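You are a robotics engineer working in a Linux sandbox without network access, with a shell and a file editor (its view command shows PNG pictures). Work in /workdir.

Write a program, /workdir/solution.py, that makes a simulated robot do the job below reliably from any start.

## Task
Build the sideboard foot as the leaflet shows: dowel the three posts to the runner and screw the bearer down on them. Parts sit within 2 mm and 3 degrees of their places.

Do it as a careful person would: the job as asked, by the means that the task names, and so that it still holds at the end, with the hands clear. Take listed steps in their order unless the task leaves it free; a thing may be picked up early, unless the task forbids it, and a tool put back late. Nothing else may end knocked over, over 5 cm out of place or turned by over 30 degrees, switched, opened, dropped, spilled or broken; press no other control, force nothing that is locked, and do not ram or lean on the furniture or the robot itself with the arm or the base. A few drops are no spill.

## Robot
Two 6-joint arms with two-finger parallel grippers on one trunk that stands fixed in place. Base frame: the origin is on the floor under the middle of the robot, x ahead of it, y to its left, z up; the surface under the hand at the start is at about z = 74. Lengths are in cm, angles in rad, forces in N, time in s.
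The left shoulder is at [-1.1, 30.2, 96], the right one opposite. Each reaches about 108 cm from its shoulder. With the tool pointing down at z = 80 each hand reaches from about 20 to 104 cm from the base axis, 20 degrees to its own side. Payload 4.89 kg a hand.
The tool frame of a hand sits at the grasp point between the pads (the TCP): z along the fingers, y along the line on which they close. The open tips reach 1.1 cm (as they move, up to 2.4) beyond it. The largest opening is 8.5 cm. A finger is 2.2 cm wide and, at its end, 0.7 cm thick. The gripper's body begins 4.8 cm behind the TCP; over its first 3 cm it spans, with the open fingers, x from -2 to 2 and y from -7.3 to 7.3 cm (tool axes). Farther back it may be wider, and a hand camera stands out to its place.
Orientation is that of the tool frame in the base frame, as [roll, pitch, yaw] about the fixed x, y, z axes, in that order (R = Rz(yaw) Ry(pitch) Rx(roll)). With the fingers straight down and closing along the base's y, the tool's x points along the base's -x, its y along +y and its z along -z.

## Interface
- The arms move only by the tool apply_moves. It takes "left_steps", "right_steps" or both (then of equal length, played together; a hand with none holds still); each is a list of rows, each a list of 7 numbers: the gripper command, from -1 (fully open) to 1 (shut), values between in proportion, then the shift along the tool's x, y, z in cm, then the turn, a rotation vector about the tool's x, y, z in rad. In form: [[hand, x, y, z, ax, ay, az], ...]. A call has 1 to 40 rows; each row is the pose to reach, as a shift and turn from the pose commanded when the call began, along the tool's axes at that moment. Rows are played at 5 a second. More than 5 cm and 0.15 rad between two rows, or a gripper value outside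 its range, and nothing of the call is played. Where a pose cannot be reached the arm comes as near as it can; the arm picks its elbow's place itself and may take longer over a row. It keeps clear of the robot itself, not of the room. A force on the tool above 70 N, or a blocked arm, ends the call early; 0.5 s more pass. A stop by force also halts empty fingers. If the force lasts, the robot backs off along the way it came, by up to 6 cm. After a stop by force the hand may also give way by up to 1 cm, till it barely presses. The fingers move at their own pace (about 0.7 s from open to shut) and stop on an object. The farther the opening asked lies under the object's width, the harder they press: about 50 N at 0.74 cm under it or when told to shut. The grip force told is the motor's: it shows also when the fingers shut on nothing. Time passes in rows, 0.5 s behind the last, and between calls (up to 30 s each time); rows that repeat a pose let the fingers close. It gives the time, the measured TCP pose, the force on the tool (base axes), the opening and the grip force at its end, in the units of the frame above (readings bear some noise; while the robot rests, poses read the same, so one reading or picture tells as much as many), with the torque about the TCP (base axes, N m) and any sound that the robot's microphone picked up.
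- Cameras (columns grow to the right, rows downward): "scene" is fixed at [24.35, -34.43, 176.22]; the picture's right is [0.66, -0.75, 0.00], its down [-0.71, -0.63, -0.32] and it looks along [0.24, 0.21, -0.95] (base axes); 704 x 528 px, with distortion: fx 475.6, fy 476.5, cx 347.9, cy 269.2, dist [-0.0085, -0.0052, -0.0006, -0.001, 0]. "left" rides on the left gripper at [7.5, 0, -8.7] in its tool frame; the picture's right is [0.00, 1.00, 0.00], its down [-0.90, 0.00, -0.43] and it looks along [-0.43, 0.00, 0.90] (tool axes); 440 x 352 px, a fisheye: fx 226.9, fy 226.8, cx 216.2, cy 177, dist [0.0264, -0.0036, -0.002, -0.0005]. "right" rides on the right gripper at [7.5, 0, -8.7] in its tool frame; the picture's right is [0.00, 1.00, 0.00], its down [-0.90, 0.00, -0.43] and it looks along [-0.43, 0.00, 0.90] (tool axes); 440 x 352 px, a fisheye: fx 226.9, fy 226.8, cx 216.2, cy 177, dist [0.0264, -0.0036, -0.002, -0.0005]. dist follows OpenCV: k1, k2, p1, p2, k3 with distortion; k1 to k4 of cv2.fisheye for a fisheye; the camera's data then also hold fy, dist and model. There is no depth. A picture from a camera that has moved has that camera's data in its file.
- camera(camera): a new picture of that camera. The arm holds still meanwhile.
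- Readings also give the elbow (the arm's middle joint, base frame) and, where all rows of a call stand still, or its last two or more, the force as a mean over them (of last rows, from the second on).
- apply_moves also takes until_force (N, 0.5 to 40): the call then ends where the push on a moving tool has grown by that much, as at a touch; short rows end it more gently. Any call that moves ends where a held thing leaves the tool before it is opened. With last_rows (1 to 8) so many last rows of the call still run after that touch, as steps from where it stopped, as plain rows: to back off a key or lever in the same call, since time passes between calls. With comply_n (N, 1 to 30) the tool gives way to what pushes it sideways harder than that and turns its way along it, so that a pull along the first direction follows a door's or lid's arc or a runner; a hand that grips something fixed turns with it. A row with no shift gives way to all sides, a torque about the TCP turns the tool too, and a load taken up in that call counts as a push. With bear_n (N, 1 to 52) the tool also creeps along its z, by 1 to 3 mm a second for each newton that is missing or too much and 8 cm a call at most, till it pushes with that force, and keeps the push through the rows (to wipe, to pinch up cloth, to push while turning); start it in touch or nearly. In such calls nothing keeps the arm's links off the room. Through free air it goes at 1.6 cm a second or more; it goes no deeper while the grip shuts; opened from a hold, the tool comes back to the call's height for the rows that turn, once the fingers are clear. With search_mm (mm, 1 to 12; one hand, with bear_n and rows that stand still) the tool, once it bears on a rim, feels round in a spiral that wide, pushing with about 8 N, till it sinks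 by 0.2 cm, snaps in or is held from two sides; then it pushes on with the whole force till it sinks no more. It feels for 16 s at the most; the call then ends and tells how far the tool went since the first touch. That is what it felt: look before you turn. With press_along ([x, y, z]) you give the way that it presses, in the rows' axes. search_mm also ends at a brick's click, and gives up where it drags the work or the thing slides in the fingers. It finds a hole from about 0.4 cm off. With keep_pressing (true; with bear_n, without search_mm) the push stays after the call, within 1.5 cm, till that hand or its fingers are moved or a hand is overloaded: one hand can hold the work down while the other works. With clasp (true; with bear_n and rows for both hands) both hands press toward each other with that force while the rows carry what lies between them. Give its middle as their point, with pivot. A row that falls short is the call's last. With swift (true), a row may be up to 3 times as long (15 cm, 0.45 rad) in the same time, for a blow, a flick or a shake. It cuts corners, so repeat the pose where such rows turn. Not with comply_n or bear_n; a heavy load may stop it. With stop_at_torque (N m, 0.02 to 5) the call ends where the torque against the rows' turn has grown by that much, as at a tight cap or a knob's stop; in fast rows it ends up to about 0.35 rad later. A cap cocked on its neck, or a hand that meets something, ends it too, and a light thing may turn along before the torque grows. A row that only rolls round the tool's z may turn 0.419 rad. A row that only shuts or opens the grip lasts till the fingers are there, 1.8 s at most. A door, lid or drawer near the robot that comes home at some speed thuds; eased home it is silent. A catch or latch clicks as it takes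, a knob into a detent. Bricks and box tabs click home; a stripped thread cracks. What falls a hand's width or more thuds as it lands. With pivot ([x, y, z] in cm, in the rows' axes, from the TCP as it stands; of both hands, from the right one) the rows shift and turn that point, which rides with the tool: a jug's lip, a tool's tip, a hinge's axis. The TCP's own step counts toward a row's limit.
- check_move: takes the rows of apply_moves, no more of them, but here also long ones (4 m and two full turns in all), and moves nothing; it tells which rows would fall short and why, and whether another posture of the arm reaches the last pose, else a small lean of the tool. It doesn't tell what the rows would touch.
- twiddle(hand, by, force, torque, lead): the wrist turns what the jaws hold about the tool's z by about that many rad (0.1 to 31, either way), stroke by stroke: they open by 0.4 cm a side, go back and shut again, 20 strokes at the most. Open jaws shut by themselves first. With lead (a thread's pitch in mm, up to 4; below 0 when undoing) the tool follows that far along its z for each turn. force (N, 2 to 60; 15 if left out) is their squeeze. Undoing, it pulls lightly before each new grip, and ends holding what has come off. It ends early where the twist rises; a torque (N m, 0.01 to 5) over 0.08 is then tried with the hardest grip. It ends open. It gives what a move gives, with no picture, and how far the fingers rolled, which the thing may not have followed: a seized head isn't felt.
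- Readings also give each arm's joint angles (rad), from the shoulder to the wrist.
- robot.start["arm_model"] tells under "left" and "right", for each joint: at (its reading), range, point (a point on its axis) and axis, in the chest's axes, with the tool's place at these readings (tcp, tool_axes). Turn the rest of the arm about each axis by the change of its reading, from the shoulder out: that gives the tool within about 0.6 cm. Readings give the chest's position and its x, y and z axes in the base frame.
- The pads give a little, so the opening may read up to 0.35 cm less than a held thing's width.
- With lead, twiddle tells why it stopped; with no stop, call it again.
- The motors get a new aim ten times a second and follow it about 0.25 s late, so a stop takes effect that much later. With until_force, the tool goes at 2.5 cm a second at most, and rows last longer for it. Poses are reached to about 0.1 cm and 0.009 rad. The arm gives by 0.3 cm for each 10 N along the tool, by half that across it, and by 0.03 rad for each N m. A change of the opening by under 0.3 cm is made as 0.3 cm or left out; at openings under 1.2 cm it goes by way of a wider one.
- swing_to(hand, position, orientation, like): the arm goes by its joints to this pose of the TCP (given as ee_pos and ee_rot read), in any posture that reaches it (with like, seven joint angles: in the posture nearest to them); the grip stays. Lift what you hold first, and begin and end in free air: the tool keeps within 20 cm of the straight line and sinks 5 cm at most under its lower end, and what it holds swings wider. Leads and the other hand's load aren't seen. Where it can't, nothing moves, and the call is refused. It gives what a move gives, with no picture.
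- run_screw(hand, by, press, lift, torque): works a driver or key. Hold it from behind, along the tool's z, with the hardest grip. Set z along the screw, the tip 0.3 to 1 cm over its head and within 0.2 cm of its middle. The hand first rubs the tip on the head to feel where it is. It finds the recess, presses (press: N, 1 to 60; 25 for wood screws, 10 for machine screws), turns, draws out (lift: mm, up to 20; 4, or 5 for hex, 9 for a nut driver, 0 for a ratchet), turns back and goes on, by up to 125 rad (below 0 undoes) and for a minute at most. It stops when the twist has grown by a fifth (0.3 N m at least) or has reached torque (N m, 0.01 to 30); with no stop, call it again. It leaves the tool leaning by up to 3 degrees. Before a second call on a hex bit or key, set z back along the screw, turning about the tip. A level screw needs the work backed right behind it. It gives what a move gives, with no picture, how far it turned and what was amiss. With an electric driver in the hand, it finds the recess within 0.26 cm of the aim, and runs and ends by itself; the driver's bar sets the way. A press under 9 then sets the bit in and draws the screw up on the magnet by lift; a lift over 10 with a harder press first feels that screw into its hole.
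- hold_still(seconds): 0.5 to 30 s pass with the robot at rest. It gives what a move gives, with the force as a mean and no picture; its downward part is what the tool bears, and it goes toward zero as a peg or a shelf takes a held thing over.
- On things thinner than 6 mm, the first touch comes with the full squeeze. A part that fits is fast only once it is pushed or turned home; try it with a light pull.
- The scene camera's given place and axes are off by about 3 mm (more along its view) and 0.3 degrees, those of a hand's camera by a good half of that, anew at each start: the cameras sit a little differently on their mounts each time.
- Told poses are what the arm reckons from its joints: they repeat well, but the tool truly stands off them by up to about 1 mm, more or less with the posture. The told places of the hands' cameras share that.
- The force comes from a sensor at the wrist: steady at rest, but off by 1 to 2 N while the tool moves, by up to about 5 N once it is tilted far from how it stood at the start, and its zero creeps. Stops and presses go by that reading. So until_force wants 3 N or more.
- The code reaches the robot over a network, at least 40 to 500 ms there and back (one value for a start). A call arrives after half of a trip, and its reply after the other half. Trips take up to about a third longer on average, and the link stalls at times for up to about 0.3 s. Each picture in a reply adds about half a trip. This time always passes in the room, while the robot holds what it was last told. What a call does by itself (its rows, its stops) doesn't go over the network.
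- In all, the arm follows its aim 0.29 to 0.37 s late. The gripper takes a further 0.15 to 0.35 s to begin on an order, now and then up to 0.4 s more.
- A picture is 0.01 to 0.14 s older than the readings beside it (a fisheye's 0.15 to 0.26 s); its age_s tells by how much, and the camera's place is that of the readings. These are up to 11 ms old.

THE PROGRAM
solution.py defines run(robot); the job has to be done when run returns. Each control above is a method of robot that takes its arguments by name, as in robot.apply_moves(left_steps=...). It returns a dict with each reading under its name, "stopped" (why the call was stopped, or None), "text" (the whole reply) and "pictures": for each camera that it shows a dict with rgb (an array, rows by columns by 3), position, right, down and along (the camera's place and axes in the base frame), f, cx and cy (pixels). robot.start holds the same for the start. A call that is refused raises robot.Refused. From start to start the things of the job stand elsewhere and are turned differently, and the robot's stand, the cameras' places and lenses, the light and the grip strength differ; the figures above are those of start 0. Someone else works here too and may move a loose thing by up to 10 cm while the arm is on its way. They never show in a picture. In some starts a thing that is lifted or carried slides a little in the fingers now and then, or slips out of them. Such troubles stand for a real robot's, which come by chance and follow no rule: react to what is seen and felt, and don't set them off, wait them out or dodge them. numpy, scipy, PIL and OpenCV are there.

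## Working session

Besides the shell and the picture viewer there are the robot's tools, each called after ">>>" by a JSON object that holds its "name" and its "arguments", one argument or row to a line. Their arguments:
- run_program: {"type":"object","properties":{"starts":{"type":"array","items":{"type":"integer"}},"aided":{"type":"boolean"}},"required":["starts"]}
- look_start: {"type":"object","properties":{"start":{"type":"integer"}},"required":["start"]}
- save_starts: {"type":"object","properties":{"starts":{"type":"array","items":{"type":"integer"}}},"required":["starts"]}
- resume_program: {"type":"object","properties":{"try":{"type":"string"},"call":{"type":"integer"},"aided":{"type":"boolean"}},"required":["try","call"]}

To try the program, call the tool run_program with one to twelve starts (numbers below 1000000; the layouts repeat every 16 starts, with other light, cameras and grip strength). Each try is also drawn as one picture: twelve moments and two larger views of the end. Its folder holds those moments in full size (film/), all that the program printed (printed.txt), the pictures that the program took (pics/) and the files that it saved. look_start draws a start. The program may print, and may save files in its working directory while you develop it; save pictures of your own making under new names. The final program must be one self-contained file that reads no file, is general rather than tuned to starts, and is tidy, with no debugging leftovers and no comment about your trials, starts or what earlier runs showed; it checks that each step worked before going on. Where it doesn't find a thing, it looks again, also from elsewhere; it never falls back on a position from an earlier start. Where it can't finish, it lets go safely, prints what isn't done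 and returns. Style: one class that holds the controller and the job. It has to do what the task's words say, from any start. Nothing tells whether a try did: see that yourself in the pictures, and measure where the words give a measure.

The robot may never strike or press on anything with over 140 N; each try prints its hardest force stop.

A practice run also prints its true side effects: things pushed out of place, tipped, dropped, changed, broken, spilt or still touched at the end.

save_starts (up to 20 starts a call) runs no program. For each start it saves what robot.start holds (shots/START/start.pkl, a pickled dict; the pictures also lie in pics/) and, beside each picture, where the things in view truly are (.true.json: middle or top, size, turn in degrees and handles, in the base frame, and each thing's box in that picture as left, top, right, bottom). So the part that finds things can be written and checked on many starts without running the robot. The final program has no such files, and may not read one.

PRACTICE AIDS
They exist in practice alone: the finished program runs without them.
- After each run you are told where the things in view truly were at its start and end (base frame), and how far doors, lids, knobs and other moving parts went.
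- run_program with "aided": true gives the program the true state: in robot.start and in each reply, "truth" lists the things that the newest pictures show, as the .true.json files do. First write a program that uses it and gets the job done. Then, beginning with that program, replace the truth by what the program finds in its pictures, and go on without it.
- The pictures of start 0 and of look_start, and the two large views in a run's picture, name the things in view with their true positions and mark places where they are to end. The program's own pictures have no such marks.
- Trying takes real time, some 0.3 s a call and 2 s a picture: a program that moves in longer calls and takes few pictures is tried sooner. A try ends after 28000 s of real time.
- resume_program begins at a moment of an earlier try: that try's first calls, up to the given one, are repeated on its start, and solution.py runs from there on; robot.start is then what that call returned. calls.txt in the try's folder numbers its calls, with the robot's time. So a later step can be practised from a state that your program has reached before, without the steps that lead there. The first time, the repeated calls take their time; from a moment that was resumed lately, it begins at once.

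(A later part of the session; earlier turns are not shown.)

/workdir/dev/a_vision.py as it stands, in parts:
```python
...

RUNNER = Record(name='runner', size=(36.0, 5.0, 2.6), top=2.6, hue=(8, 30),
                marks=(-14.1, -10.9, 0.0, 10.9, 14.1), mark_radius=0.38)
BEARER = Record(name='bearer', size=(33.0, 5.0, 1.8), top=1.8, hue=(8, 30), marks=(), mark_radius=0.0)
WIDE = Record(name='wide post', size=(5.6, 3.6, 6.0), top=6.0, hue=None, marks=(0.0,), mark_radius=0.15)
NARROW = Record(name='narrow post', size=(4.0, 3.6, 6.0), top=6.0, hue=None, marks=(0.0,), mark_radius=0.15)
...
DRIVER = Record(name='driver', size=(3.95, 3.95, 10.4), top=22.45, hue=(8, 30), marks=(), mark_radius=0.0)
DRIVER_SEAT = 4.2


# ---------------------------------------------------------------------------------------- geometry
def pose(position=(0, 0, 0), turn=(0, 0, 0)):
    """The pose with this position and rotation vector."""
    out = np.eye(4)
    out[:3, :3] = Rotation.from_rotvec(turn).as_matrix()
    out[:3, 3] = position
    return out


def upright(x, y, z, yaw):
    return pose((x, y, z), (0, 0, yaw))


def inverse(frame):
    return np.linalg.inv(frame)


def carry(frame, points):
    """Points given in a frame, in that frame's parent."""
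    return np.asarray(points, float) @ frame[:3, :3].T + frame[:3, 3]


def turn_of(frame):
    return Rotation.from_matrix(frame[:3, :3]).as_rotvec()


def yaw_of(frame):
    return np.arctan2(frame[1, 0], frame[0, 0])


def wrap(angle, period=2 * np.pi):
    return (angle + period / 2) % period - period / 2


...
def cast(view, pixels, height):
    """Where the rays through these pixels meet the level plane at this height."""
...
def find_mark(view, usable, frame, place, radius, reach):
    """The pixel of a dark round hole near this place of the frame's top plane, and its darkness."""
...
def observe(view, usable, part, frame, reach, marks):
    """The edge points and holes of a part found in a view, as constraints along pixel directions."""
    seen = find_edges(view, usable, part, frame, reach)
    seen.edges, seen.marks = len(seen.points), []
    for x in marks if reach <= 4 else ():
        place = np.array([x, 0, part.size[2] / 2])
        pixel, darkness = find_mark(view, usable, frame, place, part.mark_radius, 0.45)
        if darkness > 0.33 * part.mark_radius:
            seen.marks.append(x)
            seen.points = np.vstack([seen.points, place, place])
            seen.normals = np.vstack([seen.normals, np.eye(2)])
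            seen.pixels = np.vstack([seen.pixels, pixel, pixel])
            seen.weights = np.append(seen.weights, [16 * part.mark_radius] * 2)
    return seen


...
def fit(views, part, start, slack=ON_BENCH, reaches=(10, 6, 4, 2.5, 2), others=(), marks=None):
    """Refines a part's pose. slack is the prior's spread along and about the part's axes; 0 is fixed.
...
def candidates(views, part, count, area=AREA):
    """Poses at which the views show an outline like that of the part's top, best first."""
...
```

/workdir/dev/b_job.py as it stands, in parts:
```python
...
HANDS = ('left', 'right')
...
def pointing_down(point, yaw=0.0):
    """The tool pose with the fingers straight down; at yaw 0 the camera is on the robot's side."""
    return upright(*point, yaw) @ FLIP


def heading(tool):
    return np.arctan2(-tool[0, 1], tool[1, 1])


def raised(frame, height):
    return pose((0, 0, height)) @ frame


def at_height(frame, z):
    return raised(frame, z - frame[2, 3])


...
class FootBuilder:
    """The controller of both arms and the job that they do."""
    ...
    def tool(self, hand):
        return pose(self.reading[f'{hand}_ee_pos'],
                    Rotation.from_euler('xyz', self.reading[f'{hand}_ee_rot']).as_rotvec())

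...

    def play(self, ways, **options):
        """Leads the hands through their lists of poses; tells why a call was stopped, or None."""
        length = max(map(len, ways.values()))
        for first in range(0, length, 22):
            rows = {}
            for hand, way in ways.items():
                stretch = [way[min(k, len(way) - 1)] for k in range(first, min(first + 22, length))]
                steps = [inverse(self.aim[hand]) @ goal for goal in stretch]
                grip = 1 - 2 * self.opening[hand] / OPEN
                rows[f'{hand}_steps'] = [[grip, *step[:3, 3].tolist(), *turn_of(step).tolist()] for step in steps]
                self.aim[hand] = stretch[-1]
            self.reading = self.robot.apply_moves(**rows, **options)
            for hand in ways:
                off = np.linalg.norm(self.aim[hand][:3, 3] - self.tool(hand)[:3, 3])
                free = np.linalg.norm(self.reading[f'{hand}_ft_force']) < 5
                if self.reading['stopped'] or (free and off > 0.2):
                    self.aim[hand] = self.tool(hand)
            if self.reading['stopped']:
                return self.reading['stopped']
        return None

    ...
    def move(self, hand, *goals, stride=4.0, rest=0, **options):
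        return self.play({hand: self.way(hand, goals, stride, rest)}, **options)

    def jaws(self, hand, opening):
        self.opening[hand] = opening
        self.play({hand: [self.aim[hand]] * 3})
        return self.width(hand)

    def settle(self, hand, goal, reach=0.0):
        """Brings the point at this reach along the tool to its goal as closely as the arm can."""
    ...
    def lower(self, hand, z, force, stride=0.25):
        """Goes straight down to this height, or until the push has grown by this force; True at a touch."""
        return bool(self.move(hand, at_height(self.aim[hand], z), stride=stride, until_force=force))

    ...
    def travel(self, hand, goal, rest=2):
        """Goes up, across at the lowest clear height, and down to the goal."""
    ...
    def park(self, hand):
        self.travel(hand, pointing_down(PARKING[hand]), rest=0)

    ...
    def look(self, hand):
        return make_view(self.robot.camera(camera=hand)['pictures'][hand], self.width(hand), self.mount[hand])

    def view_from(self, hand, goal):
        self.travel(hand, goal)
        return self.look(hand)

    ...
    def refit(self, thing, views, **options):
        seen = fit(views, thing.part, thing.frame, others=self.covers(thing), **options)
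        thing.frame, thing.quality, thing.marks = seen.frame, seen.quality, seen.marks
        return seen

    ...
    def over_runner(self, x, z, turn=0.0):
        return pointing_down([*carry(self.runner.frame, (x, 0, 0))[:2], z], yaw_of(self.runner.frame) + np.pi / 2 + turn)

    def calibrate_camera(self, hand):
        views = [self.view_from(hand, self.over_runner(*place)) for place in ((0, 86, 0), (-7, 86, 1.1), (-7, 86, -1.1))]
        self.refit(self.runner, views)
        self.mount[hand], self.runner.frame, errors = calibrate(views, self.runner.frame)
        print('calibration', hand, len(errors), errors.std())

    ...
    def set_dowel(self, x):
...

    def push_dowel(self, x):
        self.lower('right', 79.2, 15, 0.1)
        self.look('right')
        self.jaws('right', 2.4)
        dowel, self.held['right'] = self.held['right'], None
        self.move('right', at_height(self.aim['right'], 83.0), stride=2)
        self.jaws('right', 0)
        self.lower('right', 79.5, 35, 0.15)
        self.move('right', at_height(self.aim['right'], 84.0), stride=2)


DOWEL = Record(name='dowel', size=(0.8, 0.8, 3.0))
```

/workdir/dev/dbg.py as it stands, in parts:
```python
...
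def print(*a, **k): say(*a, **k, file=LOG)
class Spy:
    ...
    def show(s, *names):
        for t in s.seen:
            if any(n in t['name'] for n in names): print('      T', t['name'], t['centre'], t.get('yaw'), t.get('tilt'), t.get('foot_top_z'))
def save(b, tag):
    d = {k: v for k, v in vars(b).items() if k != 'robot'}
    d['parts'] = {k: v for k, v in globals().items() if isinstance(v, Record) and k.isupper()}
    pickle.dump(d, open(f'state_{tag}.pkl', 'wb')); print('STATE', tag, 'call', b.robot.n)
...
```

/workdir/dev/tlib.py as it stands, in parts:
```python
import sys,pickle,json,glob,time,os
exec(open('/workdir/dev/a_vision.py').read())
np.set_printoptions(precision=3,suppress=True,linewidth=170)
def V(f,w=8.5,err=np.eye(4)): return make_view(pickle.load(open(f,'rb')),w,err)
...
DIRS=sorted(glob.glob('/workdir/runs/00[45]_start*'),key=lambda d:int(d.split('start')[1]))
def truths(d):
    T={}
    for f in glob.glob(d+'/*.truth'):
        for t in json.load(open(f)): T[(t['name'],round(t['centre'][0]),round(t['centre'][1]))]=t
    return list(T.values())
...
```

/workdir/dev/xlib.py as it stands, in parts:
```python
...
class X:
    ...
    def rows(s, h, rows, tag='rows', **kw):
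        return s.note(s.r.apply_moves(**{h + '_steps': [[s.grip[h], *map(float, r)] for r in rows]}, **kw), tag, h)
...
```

```bash
cd /workdir; grep -v "left_mean\| pic " runs/007_start5/log.txt | sed -n '7,200p' | cut -c1-170
```

```text
#8 t10 l survey [ 39.97  25.98 106.04] F [ 0.1  0.2 -1. ] w 8.51 g 0 
#8 t10 r survey [ 40.01 -11.97 106.07] F [0.5 0.2 0.8] w 8.51 g 0 
runner [50.02 -6.2  75.3 ] -94.1763864721263 0.5651658767772512
bearer [37.07 -2.84 74.9 ] -79.69600832063668 0.5236294896030246
tool block [ 51.82 -40.55  77.5 ] -113.7392646020413 0.6908752327746741
stand [ 35.46 -36.46  75.95] -85.32379349713925 0.7766749379652605
narrow post [57.04 23.4  77.  ] -57.62663822223265 0.6838095238095238
wide post [43.   24.26 77.  ] -81.90175340730589 0.6186666666666667
wide post [67.76 11.44 77.  ] -104.29138872108952 0.5890625
driver [ 53.51 -36.71  91.25] -113.7392646020413 
hand driver [ 50.13 -44.4   87.3 ] -113.7392646020413 
#11 t17 r travel<park [ 37.97 -43.97 106.03] F [0.4 0.7 0.5] w 8.51 g 0 
#12 t21 l travel<view_from<calibrate_camera [50.06 -6.21 86.04] F [-0.5  0.4  0.2] w 8.51 g 0 
#14 t24 l travel<view_from<calibrate_camera [50.54  0.74 86.  ] F [ 0.1  0.  -0.4] w 8.51 g 0 
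#16 t29 l travel<view_from<calibrate_camera [50.53  0.74 85.99] F [ 0.  -0.1 -0.5] w 8.51 g 0 
calibration left 26 0.0990276675288955
#18 t33 l travel<view_from<sort_posts [56.99 23.38 88.03] F [-0.2  0.3 -0.5] w 8.51 g 0 
post narrow post 0.721627408993576 [57.05 23.47]
#20 t35 l travel<view_from<sort_posts [43.   24.22 88.01] F [-0.3 -0.4 -0.6] w 8.51 g 0 
post wide post 0.7272727272727273 [42.9  24.51]
#22 t38 l travel<view_from<sort_posts [67.72 11.44 88.01] F [-0.9  0.9 -1.2] w 8.51 g 0 
post wide post 0.774798927613941 [67.74 11.67]
#24 t42 l travel<park [ 41.98  33.98 103.98] F [-0.2 -0.1 -0.4] w 8.51 g 0 
#25 t47 r travel<view_from<calibrate_camera [49.84 -6.   85.98] F [-0.1  0.5  0.1] w 8.51 g 0 
#27 t50 r travel<view_from<calibrate_camera [50.39  0.96 86.03] F [ 0.2 -0.2  0.4] w 8.51 g 0 
#29 t55 r travel<view_from<calibrate_camera [50.39  0.96 86.03] F [ 0.3 -0.1  0.3] w 8.51 g 0 
calibration right 24 0.08501788131446948
#31 t59 r travel<view_from<sort_slots [ 37.18 -33.71  87.03] F [0.6 0.5 0.6] w 8.51 g 0 
#33 t60 r travel<view_from<sort_slots [ 37.62 -38.77  87.04] F [0.  1.1 0. ] w 8.51 g 0 
#35 t62 r travel<view_from<sort_slots [ 40.39 -36.01  87.04] F [0.3 0.2 0.5] w 8.51 g 0 
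slots {(-4.5, -1.5): -0.08, (-4.5, 1.5): 0.34, (-1.5, -1.5): 0.0, (-1.5, 1.5): 0.02, (1.5, -1.5): 0.31, (1.5, 1.5): 0.05, (4.5, -1.5): 0.09, (4.5, 1.5): 0.28}
STATE a call 37
#38 t64 r travel<view_from<take_dowel<set_dowel [ 35.81 -31.83  86.61] F [0.3 0.4 0.6] w 2.44 g 0 
#40 t66 r take_dowel<set_dowel [ 33.79 -32.    82.66] F [ 0.1 -0.1  0.7] w 2.44 g 0 
#41 t68 r lower<take_dowel<set_dowel [ 33.81 -31.97  80.65] F [0.  0.  0.1] w 2.44 g 0 
#42 t69 r settle<take_dowel<set_dowel [ 33.86 -32.07  80.69] F [ 0.3 -0.2  0.2] w 2.44 g 0 
#43 t71 r jaws<take_dowel<set_dowel [ 33.86 -32.06  80.69] F [0.2 0.2 0.2] w 0.76 g 47 
#45 t72 r take_dowel<set_dowel [ 33.84 -32.08  82.67] F [ 0.5 -0.1  0.2] w 0.76 g 47 
#46 t73 r take_dowel<set_dowel [ 33.83 -32.08  84.64] F [0.5 0.3 0.2] w 0.76 g 47 
#47 t77 r travel<view_from<set_dowel [52.77  7.95 85.08] F [-0.3  0.   0.9] w 0.76 g 47 
runner 0.9887640449438202 {0.0, -14.1, -10.9} in hand [0.01 0.   2.89]
#49 t79 r set_dowel [50.85  8.1  81.29] F [ 0.4 -0.4  0.4] w 0.76 g 47 
#51 t80 r steps<set_dowel [50.84  8.1  81.13] F [ 1.1 -0.1 -0.1] w 0.76 g 47 
#52 t82 r steps<set_dowel [50.86  8.08 80.96] F [ 0.  -0.6  0.2] w 0.76 g 47 
#53 t83 r steps<set_dowel [50.86  8.1  80.8 ] F [ 0.  -0.2  1. ] w 0.76 g 48 
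#54 t85 r steps<set_dowel [50.84  8.07 80.69] F [-0.3 -1.3  1.1] w 0.76 g 47 
#55 t86 r steps<set_dowel [50.84  8.07 80.66] F [-0.3 -0.9  4.7] w 0.76 g 46 
#56 t87 r steps<set_dowel [50.84  8.07 80.61] F [-0.4 -1.2  5.6] w 0.76 g 47 
#57 t89 r steps<set_dowel [50.89  8.06 80.52] F [-0.7 -1.9  7. ] w 0.76 g 47 
#58 t90 r steps<set_dowel [50.91  8.08 80.41] F [ 0.3 -2.   8.4] w 0.76 g 47 
#59 t92 r steps<set_dowel [50.9   8.08 80.12] F [-1.  -0.6  7.5] w 0.76 g 47 
#60 t93 r steps<set_dowel [50.91  8.08 80.12] F [-0.9 -1.2  9.4] w 0.76 g 47 
#61 t94 r steps<set_dowel [50.91  8.08 80.12] F [-2.  -1.8 13.5] w 0.76 g 47 
#62 t96 r steps<set_dowel [50.92  8.11 80.05] F [-2.3 -2.3 15.3] w 0.76 g 47 
#63 t97 r steps<set_dowel [50.89  8.09 80.03] F [-2.8 -2.7 16.8] w 0.76 g 47 
#64 t98 r steps<set_dowel [50.9   8.09 79.94] F [-3.6 -2.7 18.7] w 0.76 g 47 
      T wooden dowel [50.7, 8.1, 77.2] -94.0 0 [75.7, 78.7]
      T wooden dowel [34.1, -35.1, 77.8] -85.0 0 [76.3, 79.3]
      T wooden dowel [34.6, -41.1, 77.8] -85.0 0 [76.3, 79.3]
      T wooden dowel [37.1, -34.9, 77.8] -85.0 0 [76.3, 79.3]
      T wooden dowel [37.3, -37.8, 77.8] -85.0 0 [76.3, 79.3]
#66 t101 r jaws<steps<set_dowel [50.9   8.09 79.94] F [-0.1  0.7  0.9] w 2.44 g 0 
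#67 t102 r steps<set_dowel [50.87  8.07 82.24] F [ 0.4 -0.2 -0.2] w 2.44 g 0 
#68 t105 r jaws<steps<set_dowel [50.87  8.08 82.25] F [ 0.4 -0.5 -0.4] w 0.0 g 35 
#69 t108 r lower<steps<set_dowel [50.88  8.09 81.05] F [ 0.3 -0.1  1.4] w 0.0 g 37 stopped in row 12 (right hand): the force on the tool changed by as much as was asked; 
#70 t109 r steps<set_dowel [50.88  8.1  81.04] F [-0.2 -0.2  4.9] w 0.0 g 37 
#71 t110 r steps<set_dowel [50.88  8.11 81.02] F [-2.3 -2.3 11.5] w 0.0 g 37 
#72 t112 r steps<set_dowel [50.88  8.12 81.02] F [-2.8 -2.8 16.3] w 0.0 g 37 
#73 t113 r steps<set_dowel [50.86  8.12 80.92] F [-4.7 -3.5 21.4] w 0.0 g 38 
#74 t114 r steps<set_dowel [50.86  8.14 80.8 ] F [-5. -4. 23.] w 0.0 g 37 
#75 t116 r steps<set_dowel [50.87  8.15 80.7 ] F [-5.3 -3.8 25.7] w 0.0 g 37 
#76 t117 r steps<set_dowel [50.88  8.14 80.56] F [-2.4 -3.7 28.4] w 0.0 g 36 
#77 t119 r steps<set_dowel [50.87  8.16 80.44] F [-3.  -4.5 31.7] w 0.0 g 37 
#78 t120 r steps<set_dowel [50.88  8.16 80.34] F [-4.1 -4.7 34.4] w 0.0 g 37 
#79 t122 r steps<set_dowel [50.88  8.16 80.31] F [-5.4 -6.  41.3] w 0.0 g 37 
#80 t123 r steps<set_dowel [50.77  8.11 84.78] F [-0.2 -0.4  0. ] w 0.0 g 35 
      T foot runner [49.8, -6.0, 75.3] -94.0 180 [74.0, 76.6]
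      T wooden dowel [50.8, 8.1, 76.5] -94.0 0 [75.0, 78.0]
      T wooden dowel [34.1, -35.1, 77.8] -85.0 0 [76.3, 79.3]
      T wooden dowel [34.6, -41.1, 77.8] -85.0 0 [76.3, 79.3]
      T wooden dowel [37.1, -34.9, 77.8] -85.0 0 [76.3, 79.3]
      T wooden dowel [37.3, -37.8, 77.8] -85.0 0 [76.3, 79.3]
#82 t127 r travel<view_from<take_dowel<set_dowel [ 36.09 -34.8   86.41] F [0.8 0.  0.6] w 2.41 g 0 
#84 t129 r take_dowel<set_dowel [ 34.05 -34.95  82.41] F [ 0.7 -0.6  0.7] w 2.41 g 0 
#85 t131 r lower<take_dowel<set_dowel [ 34.13 -34.98  80.6 ] F [0.2 0.  0.5] w 2.41 g 0 
#86 t133 r jaws<take_dowel<set_dowel [ 34.12 -34.97  80.59] F [ 0.3 -0.1  0.7] w 0.79 g 47 
#88 t134 r take_dowel<set_dowel [ 34.08 -35.01  82.66] F [ 0.3 -0.3 -0.3] w 0.79 g 47 
#89 t135 r take_dowel<set_dowel [ 34.09 -34.99  84.65] F [-0.3 -0.6  0.5] w 0.79 g 47 
#90 t139 r travel<view_from<set_dowel [52.61  4.7  85.02] F [ 0.1 -0.8  0.4] w 0.79 g 47 
runner 0.9896907216494846 {0.0, 10.9, -10.9} in hand [0.02 0.   2.79]
#92 t141 r set_dowel [50.6   4.95 81.24] F [ 0.4 -0.3  0.9] w 0.79 g 47 
#94 t146 r lower<push_dowel<set_dowel [50.55  4.9  79.83] F [-0.2 -0.4 -0.9] w 0.76 g 47 stopped in row 20 (right hand): the force on the tool changed by as much as was a
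#96 t148 r jaws<push_dowel<set_dowel [50.58  4.9  79.92] F [0.5 0.  0.5] w 2.41 g 0 
#97 t149 r push_dowel<set_dowel [50.56  4.94 83.09] F [-0.1  0.1 -0.4] w 2.44 g 0 
#98 t151 r jaws<push_dowel<set_dowel [50.57  4.94 83.1 ] F [-0.2  0.2 -0.6] w 0.0 g 35 
#99 t156 r lower<push_dowel<set_dowel [50.73  5.06 80.85] F [-1.1 -1.  22.4] w 0.0 g 37 
#100 t158 r lower<push_dowel<set_dowel [50.67  5.12 80.73] F [-2.9  1.1 24.3] w 0.0 g 37 
#101 t159 r push_dowel<set_dowel [50.53  4.97 84.05] F [ 0.  -0.4  0.2] w 0.0 g 34 
#102 t161 r jaws [50.53  4.97 84.06] F [ 0.5 -0.6 -0.2] w 8.51 g 0 
      T foot runner [49.8, -5.9, 75.3] -94.0 180 [74.0, 76.6]
      T wooden dowel [50.8, 8.1, 76.5] -94.0 0 [75.0, 78.0]
      T wooden dowel [50.6, 4.9, 76.9] -94.0 0 [75.4, 78.4]
      T wooden dowel [34.6, -41.1, 77.8] -85.0 0 [76.3, 79.3]
      T wooden dowel [37.1, -34.9, 77.8] -85.0 0 [76.3, 79.3]
      T wooden dowel [37.3, -37.8, 77.8] -85.0 0 [76.3, 79.3]
#104 t166 r travel<park [ 38.04 -43.84 106.22] F [ 0.2 -0.5  0.1] w 8.51 g 0 
STATE b call 105
```

```bash
cd /workdir; cat > dev/t8.py <<'E'
exec(open('/workdir/dev/tlib.py').read())
CAL=pickle.load(open('/workdir/dev/cal.pkl','rb'))
out={0:[],1:[],2:[]}
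for d in DIRS:
    t=[t for t in truths(d) if t['name']=='foot runner'][0]
    for h in 'LR':
        vs=[V(f'{d}/run{h}{i}.pkl',8.5,CAL[d,h]) for i in range(3)]
        ref=fit(vs,RUNNER,upright(*t['centre'],np.radians(t['yaw']))).frame
        for i in range(3):
            f=fit([vs[i]],RUNNER,ref,marks=()).frame
            out[i].append(carry(inverse(ref)@f,(-12.5 if i else 0,0,0))[:2]-(-12.5 if i else 0,0))
for i in out: print(i,np.mean(out[i],0),np.std(out[i],0),np.abs(out[i]).max(0))
E
python3 dev/t8.py
python3 - <<'E'
s=open('/workdir/dev/b_job.py').read()
s=s.replace("""                off = np.linalg.norm(self.aim[hand][:3, 3] - self.tool(hand)[:3, 3])
                free = np.linalg.norm(self.reading[f'{hand}_ft_force']) < 5
                if self.reading['stopped'] or (free and off > 0.2):""","""                off = np.abs(self.aim[hand][:3, 3] - self.tool(hand)[:3, 3]).max()
                went = np.linalg.norm(rows[f'{hand}_steps'][-1][1:4]) > 1
                if self.reading['stopped'] or (went and off > 0.13 and abs(self.load(hand)) < 5):""")
s=s.replace("""    def play(self""","""    def load(self, hand):
        return self.reading[f'{hand}_ft_force'][2]

    def play(self""")
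s=s.replace("""        print('calibration'""","""        for view in self.overview[HANDS.index(hand)::2]:
            view.frame = view.told @ self.mount[hand]
        print('calibration'""")
a=s.index("    def push_dowel"); 
s=s[:a]+'''    def push_dowel(self, x):
        self.lower('right', 79.4, 15, 0.15)
        self.look('right')
        self.jaws('right', 2.4)
        dowel, self.held['right'] = self.held['right'], None
        self.move('right', at_height(self.aim['right'], 82.5), stride=2)
        self.press('right', 78.0, 48)

    def press(self, hand, top, force):
        """Presses on what is under the shut fingers; tells at which height its top then is."""
        self.jaws(hand, 0)
        self.lower(hand, top + 2.0, 6, 0.3)
        self.move(hand, self.aim[hand], rest=9, bear_n=force)
        height = self.tool(hand)[2, 3] - 2.3
        self.move(hand, raised(self.aim[hand], 6), stride=2)
        print('pressed', height)
        return height

    # ------------------------------------------------------------------------------------ posts

    def grips(self, frame, height, turns):
        """Tool poses over a part, turned by these angles against it, that the wrist can reach."""
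        yaws = [wrap(yaw_of(frame) + turn) for turn in turns]
        return [pointing_down(carry(frame, (0, 0, height)), yaw) for yaw in yaws if abs(yaw) < 2.2]

    def measure_load(self, hand, slack):
        load = self.held[hand]
        view = self.look(hand)
        seen = fit([view], load.part, self.tool(hand) @ load.in_hand, slack, reaches=(4, 4, 2.5, 2, 2))
        moved = inverse(load.in_hand) @ inverse(self.tool(hand)) @ seen.frame
        load.in_hand = load.in_hand @ moved
        print('load', seen.quality, seen.sought, seen.marks, moved[:3, 3], turn_of(moved) * 1000)
        return view

    def take_post(self, post):
        self.opening['left'] = post.part.size[0] + 2.0
        grasp = min(self.grips(post.frame, 1.5, (np.pi / 2, -np.pi / 2)), key=lambda tool: abs(heading(tool)))
        offset = inverse(post.frame) @ grasp
        self.refit(post, [self.view_from('left', raised(grasp, 7))])
        print('post', post.quality, post.marks)
        self.move('left', raised(post.frame @ offset, 4), rest=1)
        self.lower('left', 78.5, 8, 0.5)
        self.settle('left', post.frame @ offset)
        self.jaws('left', 0)
        post.in_hand = inverse(offset)
        self.held['left'] = post
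        self.move('left', raised(self.aim['left'], 3), stride=1.5, rest=2)
        self.measure_load('left', (0.01, 0.3, 0.5, 0.1, 0, 0))

    def set_post(self, post, x):
        self.take_post(post)
        hover = self.over_runner(x, 87) @ pose((-5, 0, 0))
        self.travel('left', hover)
        view = self.measure_load('left', (0.01, 0.3, 0.5, 0.1, 0, 0))
        self.refit(self.runner, [view], marks=[m for m in RUNNER.marks if m > x + 3])
        print('runner', self.runner.quality, self.runner.marks)
        goal = min((self.runner.frame @ upright(x, 0, 4.3 + 1.4 + 0.3, turn) @ inverse(post.in_hand) for turn in (0, np.pi)),
                   key=lambda tool: abs(heading(tool)))
        self.move('left', raised(goal, 1), goal, stride=2, rest=1)
        self.settle('left', goal, 4.5)
        self.look('left')
        self.push_post(post, x)


DOWEL = Record(name='dowel', size=(0.8, 0.8, 3.0))
'''
open('/workdir/dev/b_job.py','w').write(s)
E
cat > dev/e2.py <<'E'
def run(robot):
    r = Spy(robot); b = FootBuilder(r); load(b, '/workdir/runs/007_start5/state_b.pkl', 105)
    b.aim = {h: b.tool(h) for h in HANDS}
    b.travel('right', b.over_runner(-10.9, 83)); b.press('right', 78, 48); b.jaws('right', 8.5); b.look('right'); r.show('dowel'); b.park('right')
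    def steps(post, x):
        for i in range(20):
            b.move('left', raised(b.aim['left'], -0.2), rest=2)
            if b.load('left') > 55: break
        b.look('left'); r.show('post')
        b.jaws('left', 8); b.held['left'] = None; post.frame = b.runner.frame @ pose((x, 0, 4.3))
        b.move('left', at_height(b.aim['left'], 87.0), stride=2); b.look('left'); r.show('post'); b.jaws('left', 0)
        b.lower('left', 84, 5, 0.15)
        for i in range(14):
            b.move('left', raised(b.aim['left'], -0.25), rest=2)
            if b.load('left') > 58: break
        b.move('left', at_height(b.aim['left'], 90.0), stride=2, rest=2); b.jaws('left', 8.5); b.look('left'); r.show('post', 'dowel', 'runner')
    b.push_post = steps
    b.set_post(b.posts[1], -12.5); b.park('left'); del b.push_post; save(b, 'c')
E
cat dev/a_vision.py dev/b_job.py dev/dbg.py dev/e2.py > solution.py; tail -3 runs/007_start5/calls.txt
```

```text
0 [-0.002  0.014] [0.009 0.007] [0.027 0.026]
1 [0.031 0.016] [0.013 0.006] [0.055 0.028]
2 [0.005 0.022] [0.007 0.007] [0.015 0.037]
103 161.4 s camera
104 166.3 s apply_moves
105 166.4 s camera
```

>>> {"name": "resume_program", "arguments": {
  "try": "007_start5",
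  "call": 105,
  "aided": true
}}

```text
start 5: the program ran to its end; ended at 270 s after 64 calls; force stops 0; side effects: none; picture: runs/008_start5/film.png
truly, at the start (base frame, cm): foot runner middle [49.8, -6.0, 75.3], turned -94.0 degrees; wide post middle [42.8, 24.5, 77.0], turned 179.0 degrees; narrow post middle [56.9, 23.7, 77.0], turned -178.0 degrees; wide post middle [67.6, 11.7, 77.0], turned 158.0 degrees; foot bearer middle [37.3, -2.6, 74.9], turned -79.0 degrees; wooden dowel middle [33.8, -32.1, 77.8], turned -85.0 degrees; wooden dowel middle [34.1, -35.1, 77.8], turned -85.0 degrees; wood screw middle [34.4, -38.1, 76.6], turned -85.0 degrees; wooden dowel middle [34.6, -41.1, 77.8], turned -85.0 degrees; wood screw middle [36.9, -31.9, 76.6], turned -85.0 degrees; wooden dowel middle [37.1, -34.9, 77.8], turned -85.0 degrees; wooden dowel middle [37.3, -37.8, 77.8], turned -85.0 degrees; wood screw middle [37.6, -40.8, 76.6], turned -85.0 degrees; cross screwdriver middle [50.3, -44.4, 84.1], turned -114.0 degrees; electric cross screwdriver middle [53.7, -36.7, 89.9], turned -114.0 degrees; way bar (green end pushed in: it drives in; red: o middle [53.3, -36.5, 84.8], slid to 0.5 (shut -0.5, open 0.5)
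truly, at the end (base frame, cm): foot runner middle [49.7, -6.0, 75.3], turned -94.0 degrees; wide post middle [50.6, 6.5, 79.6], turned -95.0 degrees; narrow post middle [56.9, 23.7, 77.0], turned -178.0 degrees; wide post middle [67.6, 11.7, 77.0], turned 158.0 degrees; foot bearer middle [37.3, -2.6, 74.9], turned -79.0 degrees; cross screwdriver middle [50.3, -44.4, 84.1], turned -114.0 degrees; electric cross screwdriver middle [53.7, -36.7, 89.9], turned -114.0 degrees; striped model door middle [48.7, 42.5, 79.5], turned -90.0 degrees; way bar (green end pushed in: it drives in; red: o middle [53.3, -36.5, 84.8], slid to 0.5 (shut -0.5, open 0.5); striped model door middle [52.2, 42.5, 79.5], turned -90.0 degrees; wide back panel middle [55.7, 42.5, 79.5], turned -90.0 degrees; narrow back panel middle [59.2, 42.5, 79.5], turned -90.0 degrees; screw stand middle [35.7, -36.5, 75.9], turned -85.0 degrees; electric cross screwdriver shaft middle [53.8, -36.8, 79.5], turned to -0.0 degrees (shut 0.0, open 360.0); tool block middle [52.0, -40.7, 77.5], turned -114.0 degrees; narrow back panel middle [62.7, 42.5, 79.5], turned -90.0 degrees
truly, parts that move: way bar (green end pushed in: it drives in; red: o slides from -5 (shut) to 5 (open) mm: 5 at the start, 5 to 5 on the way, 5 at the end; electric cross screwdriver shaft turns from 0 (shut) to 360 (open) degrees: -0 at the start, -0 to -0 on the way, -0 at the end
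```

```bash
cd /workdir; grep -v "_mean\| pic " runs/008_start5/log.txt | cut -c1-130 | sed 's/<set_post//'
```

```text
#106 t172 r travel [50.6   4.93 82.82] F [ 0.9 -0.6  1.1] w 8.51 g 0 
#107 t174 r jaws<press [50.6   4.93 82.83] F [ 0.9 -0.4  1. ] w 0.0 g 38 
#108 t176 r lower<press [50.65  4.9  80.75] F [0.2 0.2 1.2] w 0.0 g 37 stopped in row 10 (right hand): the force on the tool chang
#109 t179 r press [50.89  5.02 80.3 ] F [-1.5 -5.5 47.7] w 0.0 g 37 
#110 t181 r press [50.63  4.88 84.09] F [ 0.4  0.5 -0.3] w 0.0 g 38 
pressed 78.0
#111 t183 r jaws [50.63  4.89 84.11] F [ 0.3  0.9 -0.4] w 8.51 g 0 
      T wooden dowel [50.7, 8.1, 76.5] -94.0 0 [75.0, 78.0]
      T wooden dowel [50.5, 5.0, 76.5] -94.0 0 [75.0, 78.0]
      T wooden dowel [34.6, -41.1, 77.8] -85.0 0 [76.3, 79.3]
      T wooden dowel [37.1, -34.9, 77.8] -85.0 0 [76.3, 79.3]
      T wooden dowel [37.3, -37.8, 77.8] -85.0 0 [76.3, 79.3]
#113 t188 r travel<park [ 37.97 -43.88 106.19] F [ 0.7 -0.5  1. ] w 8.51 g 0 
#114 t191 l travel<view_from<take_post [42.82 24.51 85.51] F [-0.5 -0.1 -1.1] w 7.66 g 0 
post 1.0 {0.0}
#116 t192 l take_post [42.85 24.61 82.51] F [-0.8 -0.2 -0.3] w 7.66 g 0 
#117 t195 l lower<take_post [42.87 24.55 78.51] F [-0.5 -0.4 -0.3] w 7.66 g 0 
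#118 t198 l jaws<take_post [42.86 24.55 78.51] F [-0.3 -0.5 -0.3] w 5.61 g 47 
#119 t199 l take_post [42.85 24.57 81.48] F [-0.8  0.1 -2.2] w 5.61 g 46 
load 0.9857142857142858 70 {0.0} [ 0.    0.06 -0.11] [9.67 0.   0.  ]
#121 t202 l travel [55.65  6.27 86.96] F [-1.   0.7 -1.7] w 5.61 g 46 
load 1.0 70 {0.0} [-0.01 -0.03  0.01] [ 1.41 -0.    0.  ]
runner 1.0 {0.0, 10.9}
#123 t204 l set_post [50.53  6.59 82.87] F [-0.6 -0.4 -1.3] w 5.61 g 46 
#124 t205 l settle [50.68  6.56 82.86] F [-0.5 -0.1 -1.3] w 5.61 g 47 
#125 t206 l settle [50.68  6.56 82.87] F [-0.6 -0.2 -1.3] w 5.61 g 47 
#126 t208 l settle [50.59  6.52 82.86] F [-0.5  0.  -1.3] w 5.61 g 47 
#128 t209 l steps [50.6   6.51 82.72] F [-0.3  0.1 -1.2] w 5.61 g 46 
#129 t211 l steps [50.61  6.51 82.49] F [-0.5 -0.5 -1.4] w 5.61 g 47 
#130 t212 l steps [50.64  6.51 82.3 ] F [ 0.7  0.1 -0.3] w 5.61 g 46 
#131 t213 l steps [50.65  6.51 82.22] F [0.2 0.8 2.8] w 5.61 g 46 
#132 t215 l steps [50.64  6.51 82.18] F [1.1 2.  5.5] w 5.61 g 47 
#133 t216 l steps [50.62  6.52 82.11] F [0.2 2.7 9.6] w 5.61 g 46 
#134 t218 l steps [50.61  6.51 82.04] F [-1.1  3.3 12.4] w 5.61 g 46 
#135 t219 l steps [50.64  6.51 82.  ] F [-1.6  3.5 14.8] w 5.61 g 46 
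#136 t220 l steps [50.62  6.51 81.91] F [-2.3  4.  17.7] w 5.61 g 46 
#137 t222 l steps [50.65  6.52 81.86] F [-3.5  4.6 22. ] w 5.61 g 47 
#138 t223 l steps [50.6   6.53 81.78] F [-3.9  5.1 24.6] w 5.61 g 47 
#139 t224 l steps [50.6   6.53 81.68] F [-5.   5.7 29.3] w 5.61 g 46 
#140 t226 l steps [50.62  6.51 81.63] F [-5.7  6.2 31.5] w 5.61 g 46 
#141 t227 l steps [50.63  6.49 81.56] F [-5.5  6.4 33.6] w 5.61 g 47 
#142 t228 l steps [50.68  6.49 81.37] F [-5.6  6.4 34.7] w 5.61 g 46 
#143 t230 l steps [50.68  6.51 81.23] F [-4.9  3.7 34.4] w 5.61 g 46 
#144 t231 l steps [50.7   6.5  80.94] F [-3.4  3.1 33.9] w 5.61 g 47 
#145 t233 l steps [50.72  6.48 80.79] F [-1.3  4.5 33.6] w 5.61 g 46 
#146 t234 l steps [50.73  6.49 80.57] F [-1.7  4.5 33.9] w 5.61 g 46 
#147 t235 l steps [50.75  6.47 80.36] F [-1.9  5.1 34. ] w 5.61 g 46 
      T wide post [50.5, 6.5, 80.1] -46.0 90 [77.1, 83.1]
      T narrow post [56.9, 23.7, 77.0] -178.0 90 [74.0, 80.0]
      T wide post [67.6, 11.7, 77.0] 158.0 90 [74.0, 80.0]
#149 t239 l jaws<steps [50.73  6.47 80.36] F [-0.3  0.  -0.7] w 8.05 g 0 
#150 t241 l steps [50.51  6.52 86.99] F [-0.5 -0.2 -1.6] w 8.05 g 0 
      T wide post [50.5, 6.5, 80.1] -97.0 90 [77.1, 83.1]
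      T narrow post [56.9, 23.7, 77.0] -178.0 90 [74.0, 80.0]
      T wide post [67.6, 11.7, 77.0] 158.0 90 [74.0, 80.0]
#152 t243 l jaws<steps [50.52  6.51 87.01] F [-0.5 -0.3 -1.3] w 0.0 g 38 
#153 t246 l lower<steps [50.55  6.48 85.46] F [-0.9 -0.7  0.3] w 0.0 g 38 stopped in row 13 (left hand): the force on the
#154 t248 l steps [50.55  6.48 85.46] F [-1.6  0.1  4.4] w 0.0 g 37 
#155 t249 l steps [50.57  6.48 85.45] F [-3.5  1.3 11.3] w 0.0 g 37 
#156 t250 l steps [50.58  6.47 85.45] F [-4.7  2.  16.1] w 0.0 g 36 
#157 t252 l steps [50.6   6.46 85.45] F [-6.4  2.9 23.1] w 0.0 g 37 
#158 t253 l steps [50.58  6.46 85.44] F [-4.4  2.1 27.4] w 0.0 g 37 
#159 t255 l steps [50.6   6.46 85.44] F [-7.3  1.8 34.6] w 0.0 g 37 
#160 t256 l steps [50.58  6.49 85.37] F [-5.9  3.5 37.7] w 0.0 g 37 
#161 t257 l steps [50.59  6.45 85.27] F [-6.1  4.1 41.9] w 0.0 g 37 
#162 t259 l steps [50.6   6.47 85.19] F [-7.   4.7 46.7] w 0.0 g 37 
#163 t260 l steps [50.6   6.47 85.13] F [-7.7  5.  49.4] w 0.0 g 37 
#164 t262 l steps [50.61  6.47 85.03] F [-8.5  5.5 53.4] w 0.0 g 37 
#165 t263 l steps [50.6   6.47 84.96] F [-9.7  6.1 58.5] w 0.0 g 37 
#166 t265 l steps [50.47  6.51 90.01] F [-0.6 -0.2 -1.2] w 0.0 g 38 
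#167 t267 l jaws<steps [50.47  6.51 90.01] F [-0.3 -0.3 -1.2] w 8.48 g 0 
      T foot runner [49.7, -6.0, 75.3] -94.0 180 [74.0, 76.6]
      T wide post [50.6, 6.5, 79.6] -95.0 90 [76.6, 82.6]
      T narrow post [56.9, 23.7, 77.0] -178.0 90 [74.0, 80.0]
      T wide post [67.6, 11.7, 77.0] 158.0 90 [74.0, 80.0]
      T wooden dowel [50.7, 8.1, 76.5] -94.0 0 [75.0, 78.0]
      T wooden dowel [50.5, 4.9, 76.5] -93.0 0 [75.0, 78.0]
      T wooden dowel [34.6, -41.1, 77.8] -85.0 0 [76.3, 79.3]
      T wooden dowel [37.1, -34.9, 77.8] -85.0 0 [76.3, 79.3]
      T wooden dowel [37.3, -37.8, 77.8] -85.0 0 [76.3, 79.3]
#169 t270 l travel<park [ 41.84  33.9  104.  ] F [-0.5 -0.3 -1.6] w 8.48 g 0 
STATE c call 169
```

```bash
cd /workdir; python3 - <<'E'
import cv2,numpy as np,pickle
fs=[f'runs/004_start{s}/bearer.png' for s in (96,101)]+['runs/002_start6/bearer1.png','runs/002_start6/bearer2.png']
ims=[cv2.imread(f) for f in fs]+[pickle.load(open(f'runs/008_start5/v{n}.pkl','rb'))['rgb'][...,::-1] for n in (122,168)]
ims=[cv2.resize(i[:280],None,fx=1.2,fy=1.2,interpolation=cv2.INTER_CUBIC) for i in ims]
cv2.imwrite('pics/a.png',np.vstack([np.hstack(ims[i:i+3]) for i in range(0,6,3)]))
E
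```

```text
(no output)
```

View /workdir/pics/a.png

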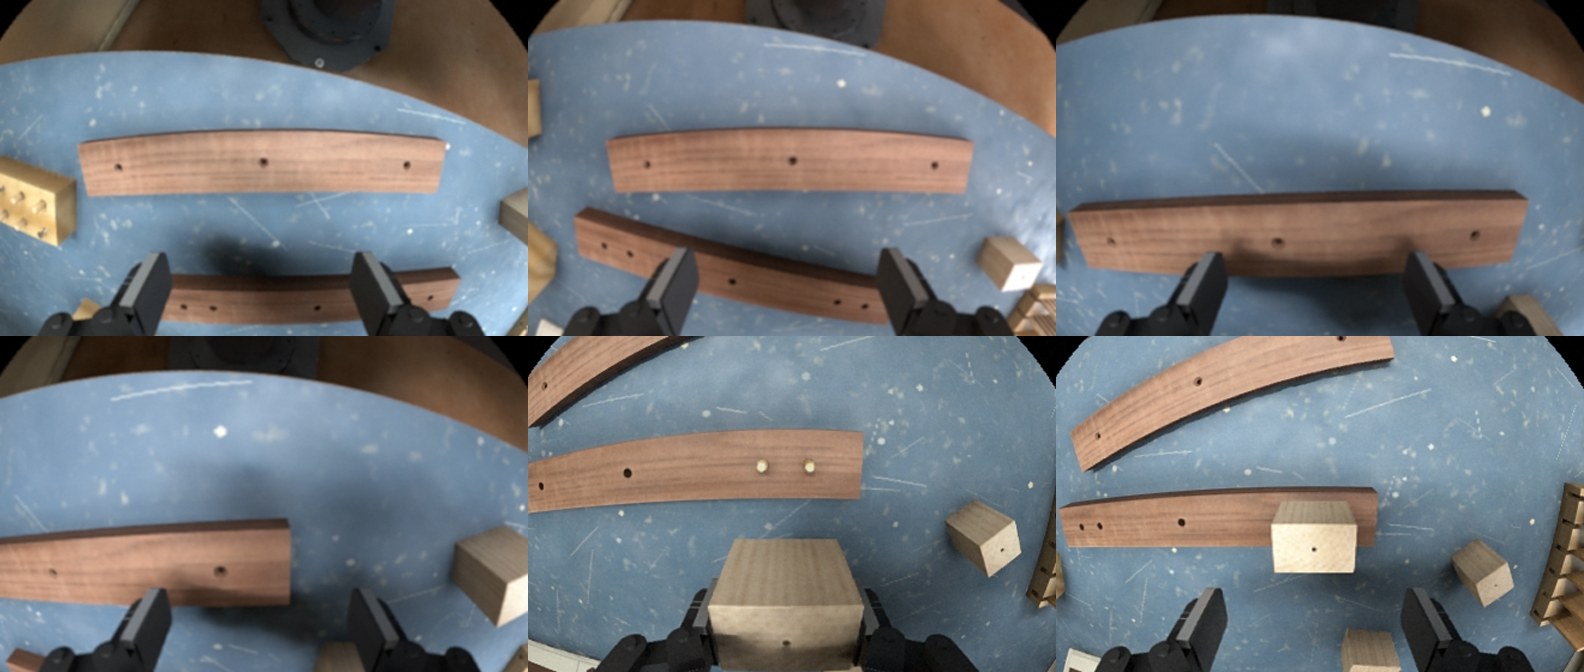

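```bash
cd /workdir; cat > dev/t9.py <<'E'
exec(open('/workdir/dev/tlib.py').read())
CAL=pickle.load(open('/workdir/dev/cal.pkl','rb'))
out=[];dk=[]
for d in DIRS:
    t=[t for t in truths(d) if t['name']=='foot bearer']
    if not t: continue
    v=V(f'{d}/bearer.pkl',8.5,CAL[d,'L'])
    c=candidates([v],BEARER,2); r=max((fit([v],BEARER,k) for k in c),key=lambda r:r.quality)
    f=r.frame if np.sin(yaw_of(r.frame))<0 else r.frame@pose(turn=(0,0,np.pi))
    o=[];k=[]
    for x in (-12.5,0,12.5):
        px,dark=find_mark(v,v.usable,f,np.array([x,0,.9-.2]),.24,.45); k.append(dark)
        o+=list(carry(inverse(f),cast(v,px,75.8-.2))[:2]-(x,0)) if px is not None else [np.nan]*2
    out.append(o); dk.append(k)
print(np.nanmedian(out,0),np.nanstd(out,0)); print(np.round(dk,2).T)
E
python3 dev/t9.py
python3 - <<'E'
s=open('/workdir/dev/a_vision.py').read()
s=s.replace("hue=(8, 30), marks=(), mark_radius=0.0)\nWIDE","hue=(8, 30),\n                marks=(-12.5, 0.0, 12.5), mark_radius=0.24)\nWIDE")
s=s.replace("place = np.array([x, 0, part.size[2] / 2])","place = np.array([x, 0, part.size[2] / 2 - COUNTERSINK * (part is BEARER)])")
s=s.replace("DRIVER_SEAT = 4.2\n","DRIVER_SEAT = 4.2\nCOUNTERSINK = 0.2\n")
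open('/workdir/dev/a_vision.py','w').write(s)
s=open('/workdir/dev/b_job.py').read()
a=s.index("        self.lower(hand, top + 2.0, 6, 0.3)"); b=s.index("        height = self.tool(hand)[2, 3] - 2.3")
s=s[:a]+"""        self.lower(hand, top + 2.0, 6, 0.3)
        for _ in range(6):
            if self.load(hand) > force - 4 or self.tool(hand)[2, 3] < top + 1.9:
                break
            self.move(hand, raised(self.aim[hand], -0.036 * (force - self.load(hand))), stride=0.4, rest=1)
"""+s[b:]
s=s.replace("self.move(hand, raised(self.aim[hand], 6), stride=2)\n        print('pressed'","self.move(hand, at_height(self.aim[hand], height + 6), stride=2)\n        print('pressed'")
s=s.replace("""        self.push_post(post, x)
""","""        self.push_post(post, x)

    def push_post(self, post, x):
        self.lower('left', 80.9, 22, 0.15)
        self.jaws('left', post.part.size[0] + 2.0)
        self.held['left'] = None
        post.frame = self.runner.frame @ pose((x, 0, 4.3))
        self.move('left', at_height(self.aim['left'], 87.0), stride=2)
        self.press('left', 82.6, 64 if post.part is WIDE else 48)

    # ------------------------------------------------------------------------------------ bearer

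    def set_bearer(self):
        bearer = self.bearer
        self.opening['left'] = 7.5
        self.refit(self.runner, [self.view_from('left', self.over_runner(0, 94) @ pose((-4, 0, 0)))], marks=())
        yaw = wrap(yaw_of(bearer.frame) + np.pi / 2, np.pi)
        self.refit(bearer, [self.view_from('left', pointing_down([*bearer.frame[:2, 3], 87], yaw) @ pose((-4, 0, 0)))])
        print('bearer', bearer.quality, bearer.marks)
        grasp = max(self.grips(bearer.frame, 1.5, (0, np.pi)), key=heading)
        self.refit(bearer, [self.view_from('left', raised(grasp, 7))])
        grasp = max(self.grips(bearer.frame, 1.5, (0, np.pi)), key=heading)
        self.move('left', raised(grasp, 3), rest=1)
        self.lower('left', grasp[2, 3], 8, 0.5)
        self.settle('left', grasp)
        bearer.in_hand = inverse(self.tool('left')) @ bearer.frame
        self.jaws('left', 0)
        self.held['left'] = bearer
        self.move('left', raised(self.aim['left'], 3), stride=1.5, rest=2)
        self.measure_load('left', (0.3, 0.1, 0.5, 0, 0.1, 0.01))
        goal = max((self.runner.frame @ upright(0, 0, 1.3 + 6 + 0.9, turn) @ inverse(bearer.in_hand) for turn in (0, np.pi)), key=heading)
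        self.travel('left', raised(goal, 2.5))
        self.measure_load('left', (0.3, 0.1, 0.5, 0, 0.1, 0.01))
        goal = max((self.runner.frame @ upright(0, 0, 1.3 + 6 + 0.9, turn) @ inverse(bearer.in_hand) for turn in (0, np.pi)), key=heading)
        self.move('left', raised(goal, 0.4), stride=1, rest=1)
        self.settle('left', raised(goal, 0.4))
        self.lower('left', goal[2, 3] - 0.5, 5, 0.1)
        self.jaws('left', 7.5)
        bearer.frame = at_height(upright(*(self.tool('left') @ bearer.in_hand)[:3, 3], yaw_of(self.runner.frame)), 83.5)
        self.held['left'] = None
        self.move('left', raised(self.aim['left'], 5), stride=2)
        view = self.view_from('left', self.over_runner(0, 94) @ pose((-4, 0, 0)))
        self.refit(bearer, [view])
        print('bearer', bearer.quality, bearer.marks, [carry(inverse(self.runner.frame) @ bearer.frame, (x, 0, 0)) for x in BEARER.marks])

    # ------------------------------------------------------------------------------------ screws

    def take_driver(self):
        driver = self.driver
        self.opening['right'] = 7.0
        yaw = wrap(yaw_of(driver.frame) + np.pi / 2)
        views = [self.view_from('right', pointing_down([*driver.frame[:2, 3], 101], yaw + turn)) for turn in (0, np.pi / 2)]
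        self.refit(driver, views, reaches=(8, 5, 3, 2))
        print('driver', driver.quality, driver.frame[:3, 3])
        grasp = pointing_down([*driver.frame[:2, 3], 93.6], wrap(yaw_of(driver.frame) + np.pi))
        self.move('right', raised(grasp, 5), rest=1)
        self.lower('right', grasp[2, 3], 8, 0.5)
        self.settle('right', grasp)
        self.jaws('right', 0)
        self.home = self.tool('right')
        driver.in_hand = inverse(self.home) @ driver.frame
        self.held['right'] = driver
        self.look('right')
        self.move('right', raised(self.aim['right'], 7), stride=1, rest=2)
        self.look('right')
""")
open('/workdir/dev/b_job.py','w').write(s)
E
cat > dev/e3.py <<'E'
def run(robot):
    r = Spy(robot); b = FootBuilder(r); load(b, '/workdir/runs/008_start5/state_c.pkl', 169)
    b.aim = {h: b.tool(h) for h in HANDS}
    b.set_dowel(0); b.park('right'); b.set_post(b.posts[0], 0); b.park('left')
    b.set_dowel(10.9); b.set_dowel(14.1); b.park('right'); b.set_post(b.posts[2], 12.5)
    b.set_bearer(); r.show('post', 'foot'); b.park('left'); save(b, 'd')
    b.take_driver(); r.show('driver')
    b.travel('right', pointing_down([42, -25, 104])); b.look('right'); r.show('driver'); save(b, 'e')
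E
cat dev/a_vision.py dev/b_job.py dev/dbg.py dev/e3.py > solution.py; tail -2 runs/008_start5/calls.txt
```

```text
[-0.089 -0.015 -0.05  -0.014  0.037 -0.024] [0.032 0.022 0.041 0.03  0.025 0.027]
[[0.35 0.35 0.36 0.33 0.36 0.33 0.35 0.32 0.34 0.36 0.31 0.34 0.35 0.37]
 [0.36 0.36 0.38 0.37 0.38 0.36 0.37 0.35 0.37 0.37 0.36 0.37 0.37 0.36]
 [0.31 0.32 0.33 0.28 0.32 0.25 0.33 0.29 0.32 0.34 0.3  0.34 0.35 0.34]]
168 267.1 s camera
169 270.4 s apply_moves
```

>>> {"name": "resume_program", "arguments": {
  "try": "008_start5",
  "call": 169,
  "aided": true
}}

```text
start 5: the program ran to its end; ended at 519 s after 154 calls; force stops 0; side effects: foot drivers power is still touched; picture: runs/009_start5/film.png
truly, at the start (base frame, cm): foot runner middle [49.8, -6.0, 75.3], turned -94.0 degrees; wide post middle [42.8, 24.5, 77.0], turned 179.0 degrees; narrow post middle [56.9, 23.7, 77.0], turned -178.0 degrees; wide post middle [67.6, 11.7, 77.0], turned 158.0 degrees; foot bearer middle [37.3, -2.6, 74.9], turned -79.0 degrees; wooden dowel middle [33.8, -32.1, 77.8], turned -85.0 degrees; wooden dowel middle [34.1, -35.1, 77.8], turned -85.0 degrees; wood screw middle [34.4, -38.1, 76.6], turned -85.0 degrees; wooden dowel middle [34.6, -41.1, 77.8], turned -85.0 degrees; wood screw middle [36.9, -31.9, 76.6], turned -85.0 degrees; wooden dowel middle [37.1, -34.9, 77.8], turned -85.0 degrees; wooden dowel middle [37.3, -37.8, 77.8], turned -85.0 degrees; wood screw middle [37.6, -40.8, 76.6], turned -85.0 degrees; cross screwdriver middle [50.3, -44.4, 84.1], turned -114.0 degrees; electric cross screwdriver middle [53.7, -36.7, 89.9], turned -114.0 degrees; way bar (green end pushed in: it drives in; red: o middle [53.3, -36.5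, 84.8], slid to 0.5 (shut -0.5, open 0.5)
truly, at the end (base frame, cm): foot runner middle [49.6, -6.0, 75.3], turned -95.0 degrees; wide post middle [50.6, 6.5, 79.6], turned -112.0 degrees; narrow post middle [49.6, -6.0, 79.6], turned -169.0 degrees; wide post middle [48.6, -18.5, 79.6], turned -130.0 degrees; foot bearer middle [49.6, -6.0, 83.5], turned -94.0 degrees; wood screw middle [34.3, -38.0, 76.6], turned -85.0 degrees; wood screw middle [36.8, -31.8, 76.6], turned -85.0 degrees; wood screw middle [37.6, -40.8, 76.6], turned -85.0 degrees; electric cross screwdriver middle [42.0, -25.1, 100.3], turned -180.0 degrees; way bar (green end pushed in: it drives in; red: o middle [42.1, -24.6, 95.2], slid to 0.5 (shut -0.5, open 0.5); electric cross screwdriver shaft middle [42.1, -25.1, 89.9], turned to -0.0 degrees (shut 0.0, open 360.0); striped model door middle [48.7, 42.5, 79.5], turned -90.0 degrees; cross screwdriver middle [50.4, -44.4, 84.1], turned -114.0 degrees; striped model door middle [52.2, 42.5, 79.5], turned -90.0 degrees; wide back panel middle [55.7, 42.5, 79.5], turned -90.0 degrees; screw stand middle [35.7, -36.4, 75.9], turned -85.0 degrees
truly, parts that move: way bar (green end pushed in: it drives in; red: o slides from -5 (shut) to 5 (open) mm: 5 at the start, 5 to 5 on the way, 5 at the end; electric cross screwdriver shaft turns from 0 (shut) to 360 (open) degrees: -0 at the start, -0 to -0 on the way, -0 at the end
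```

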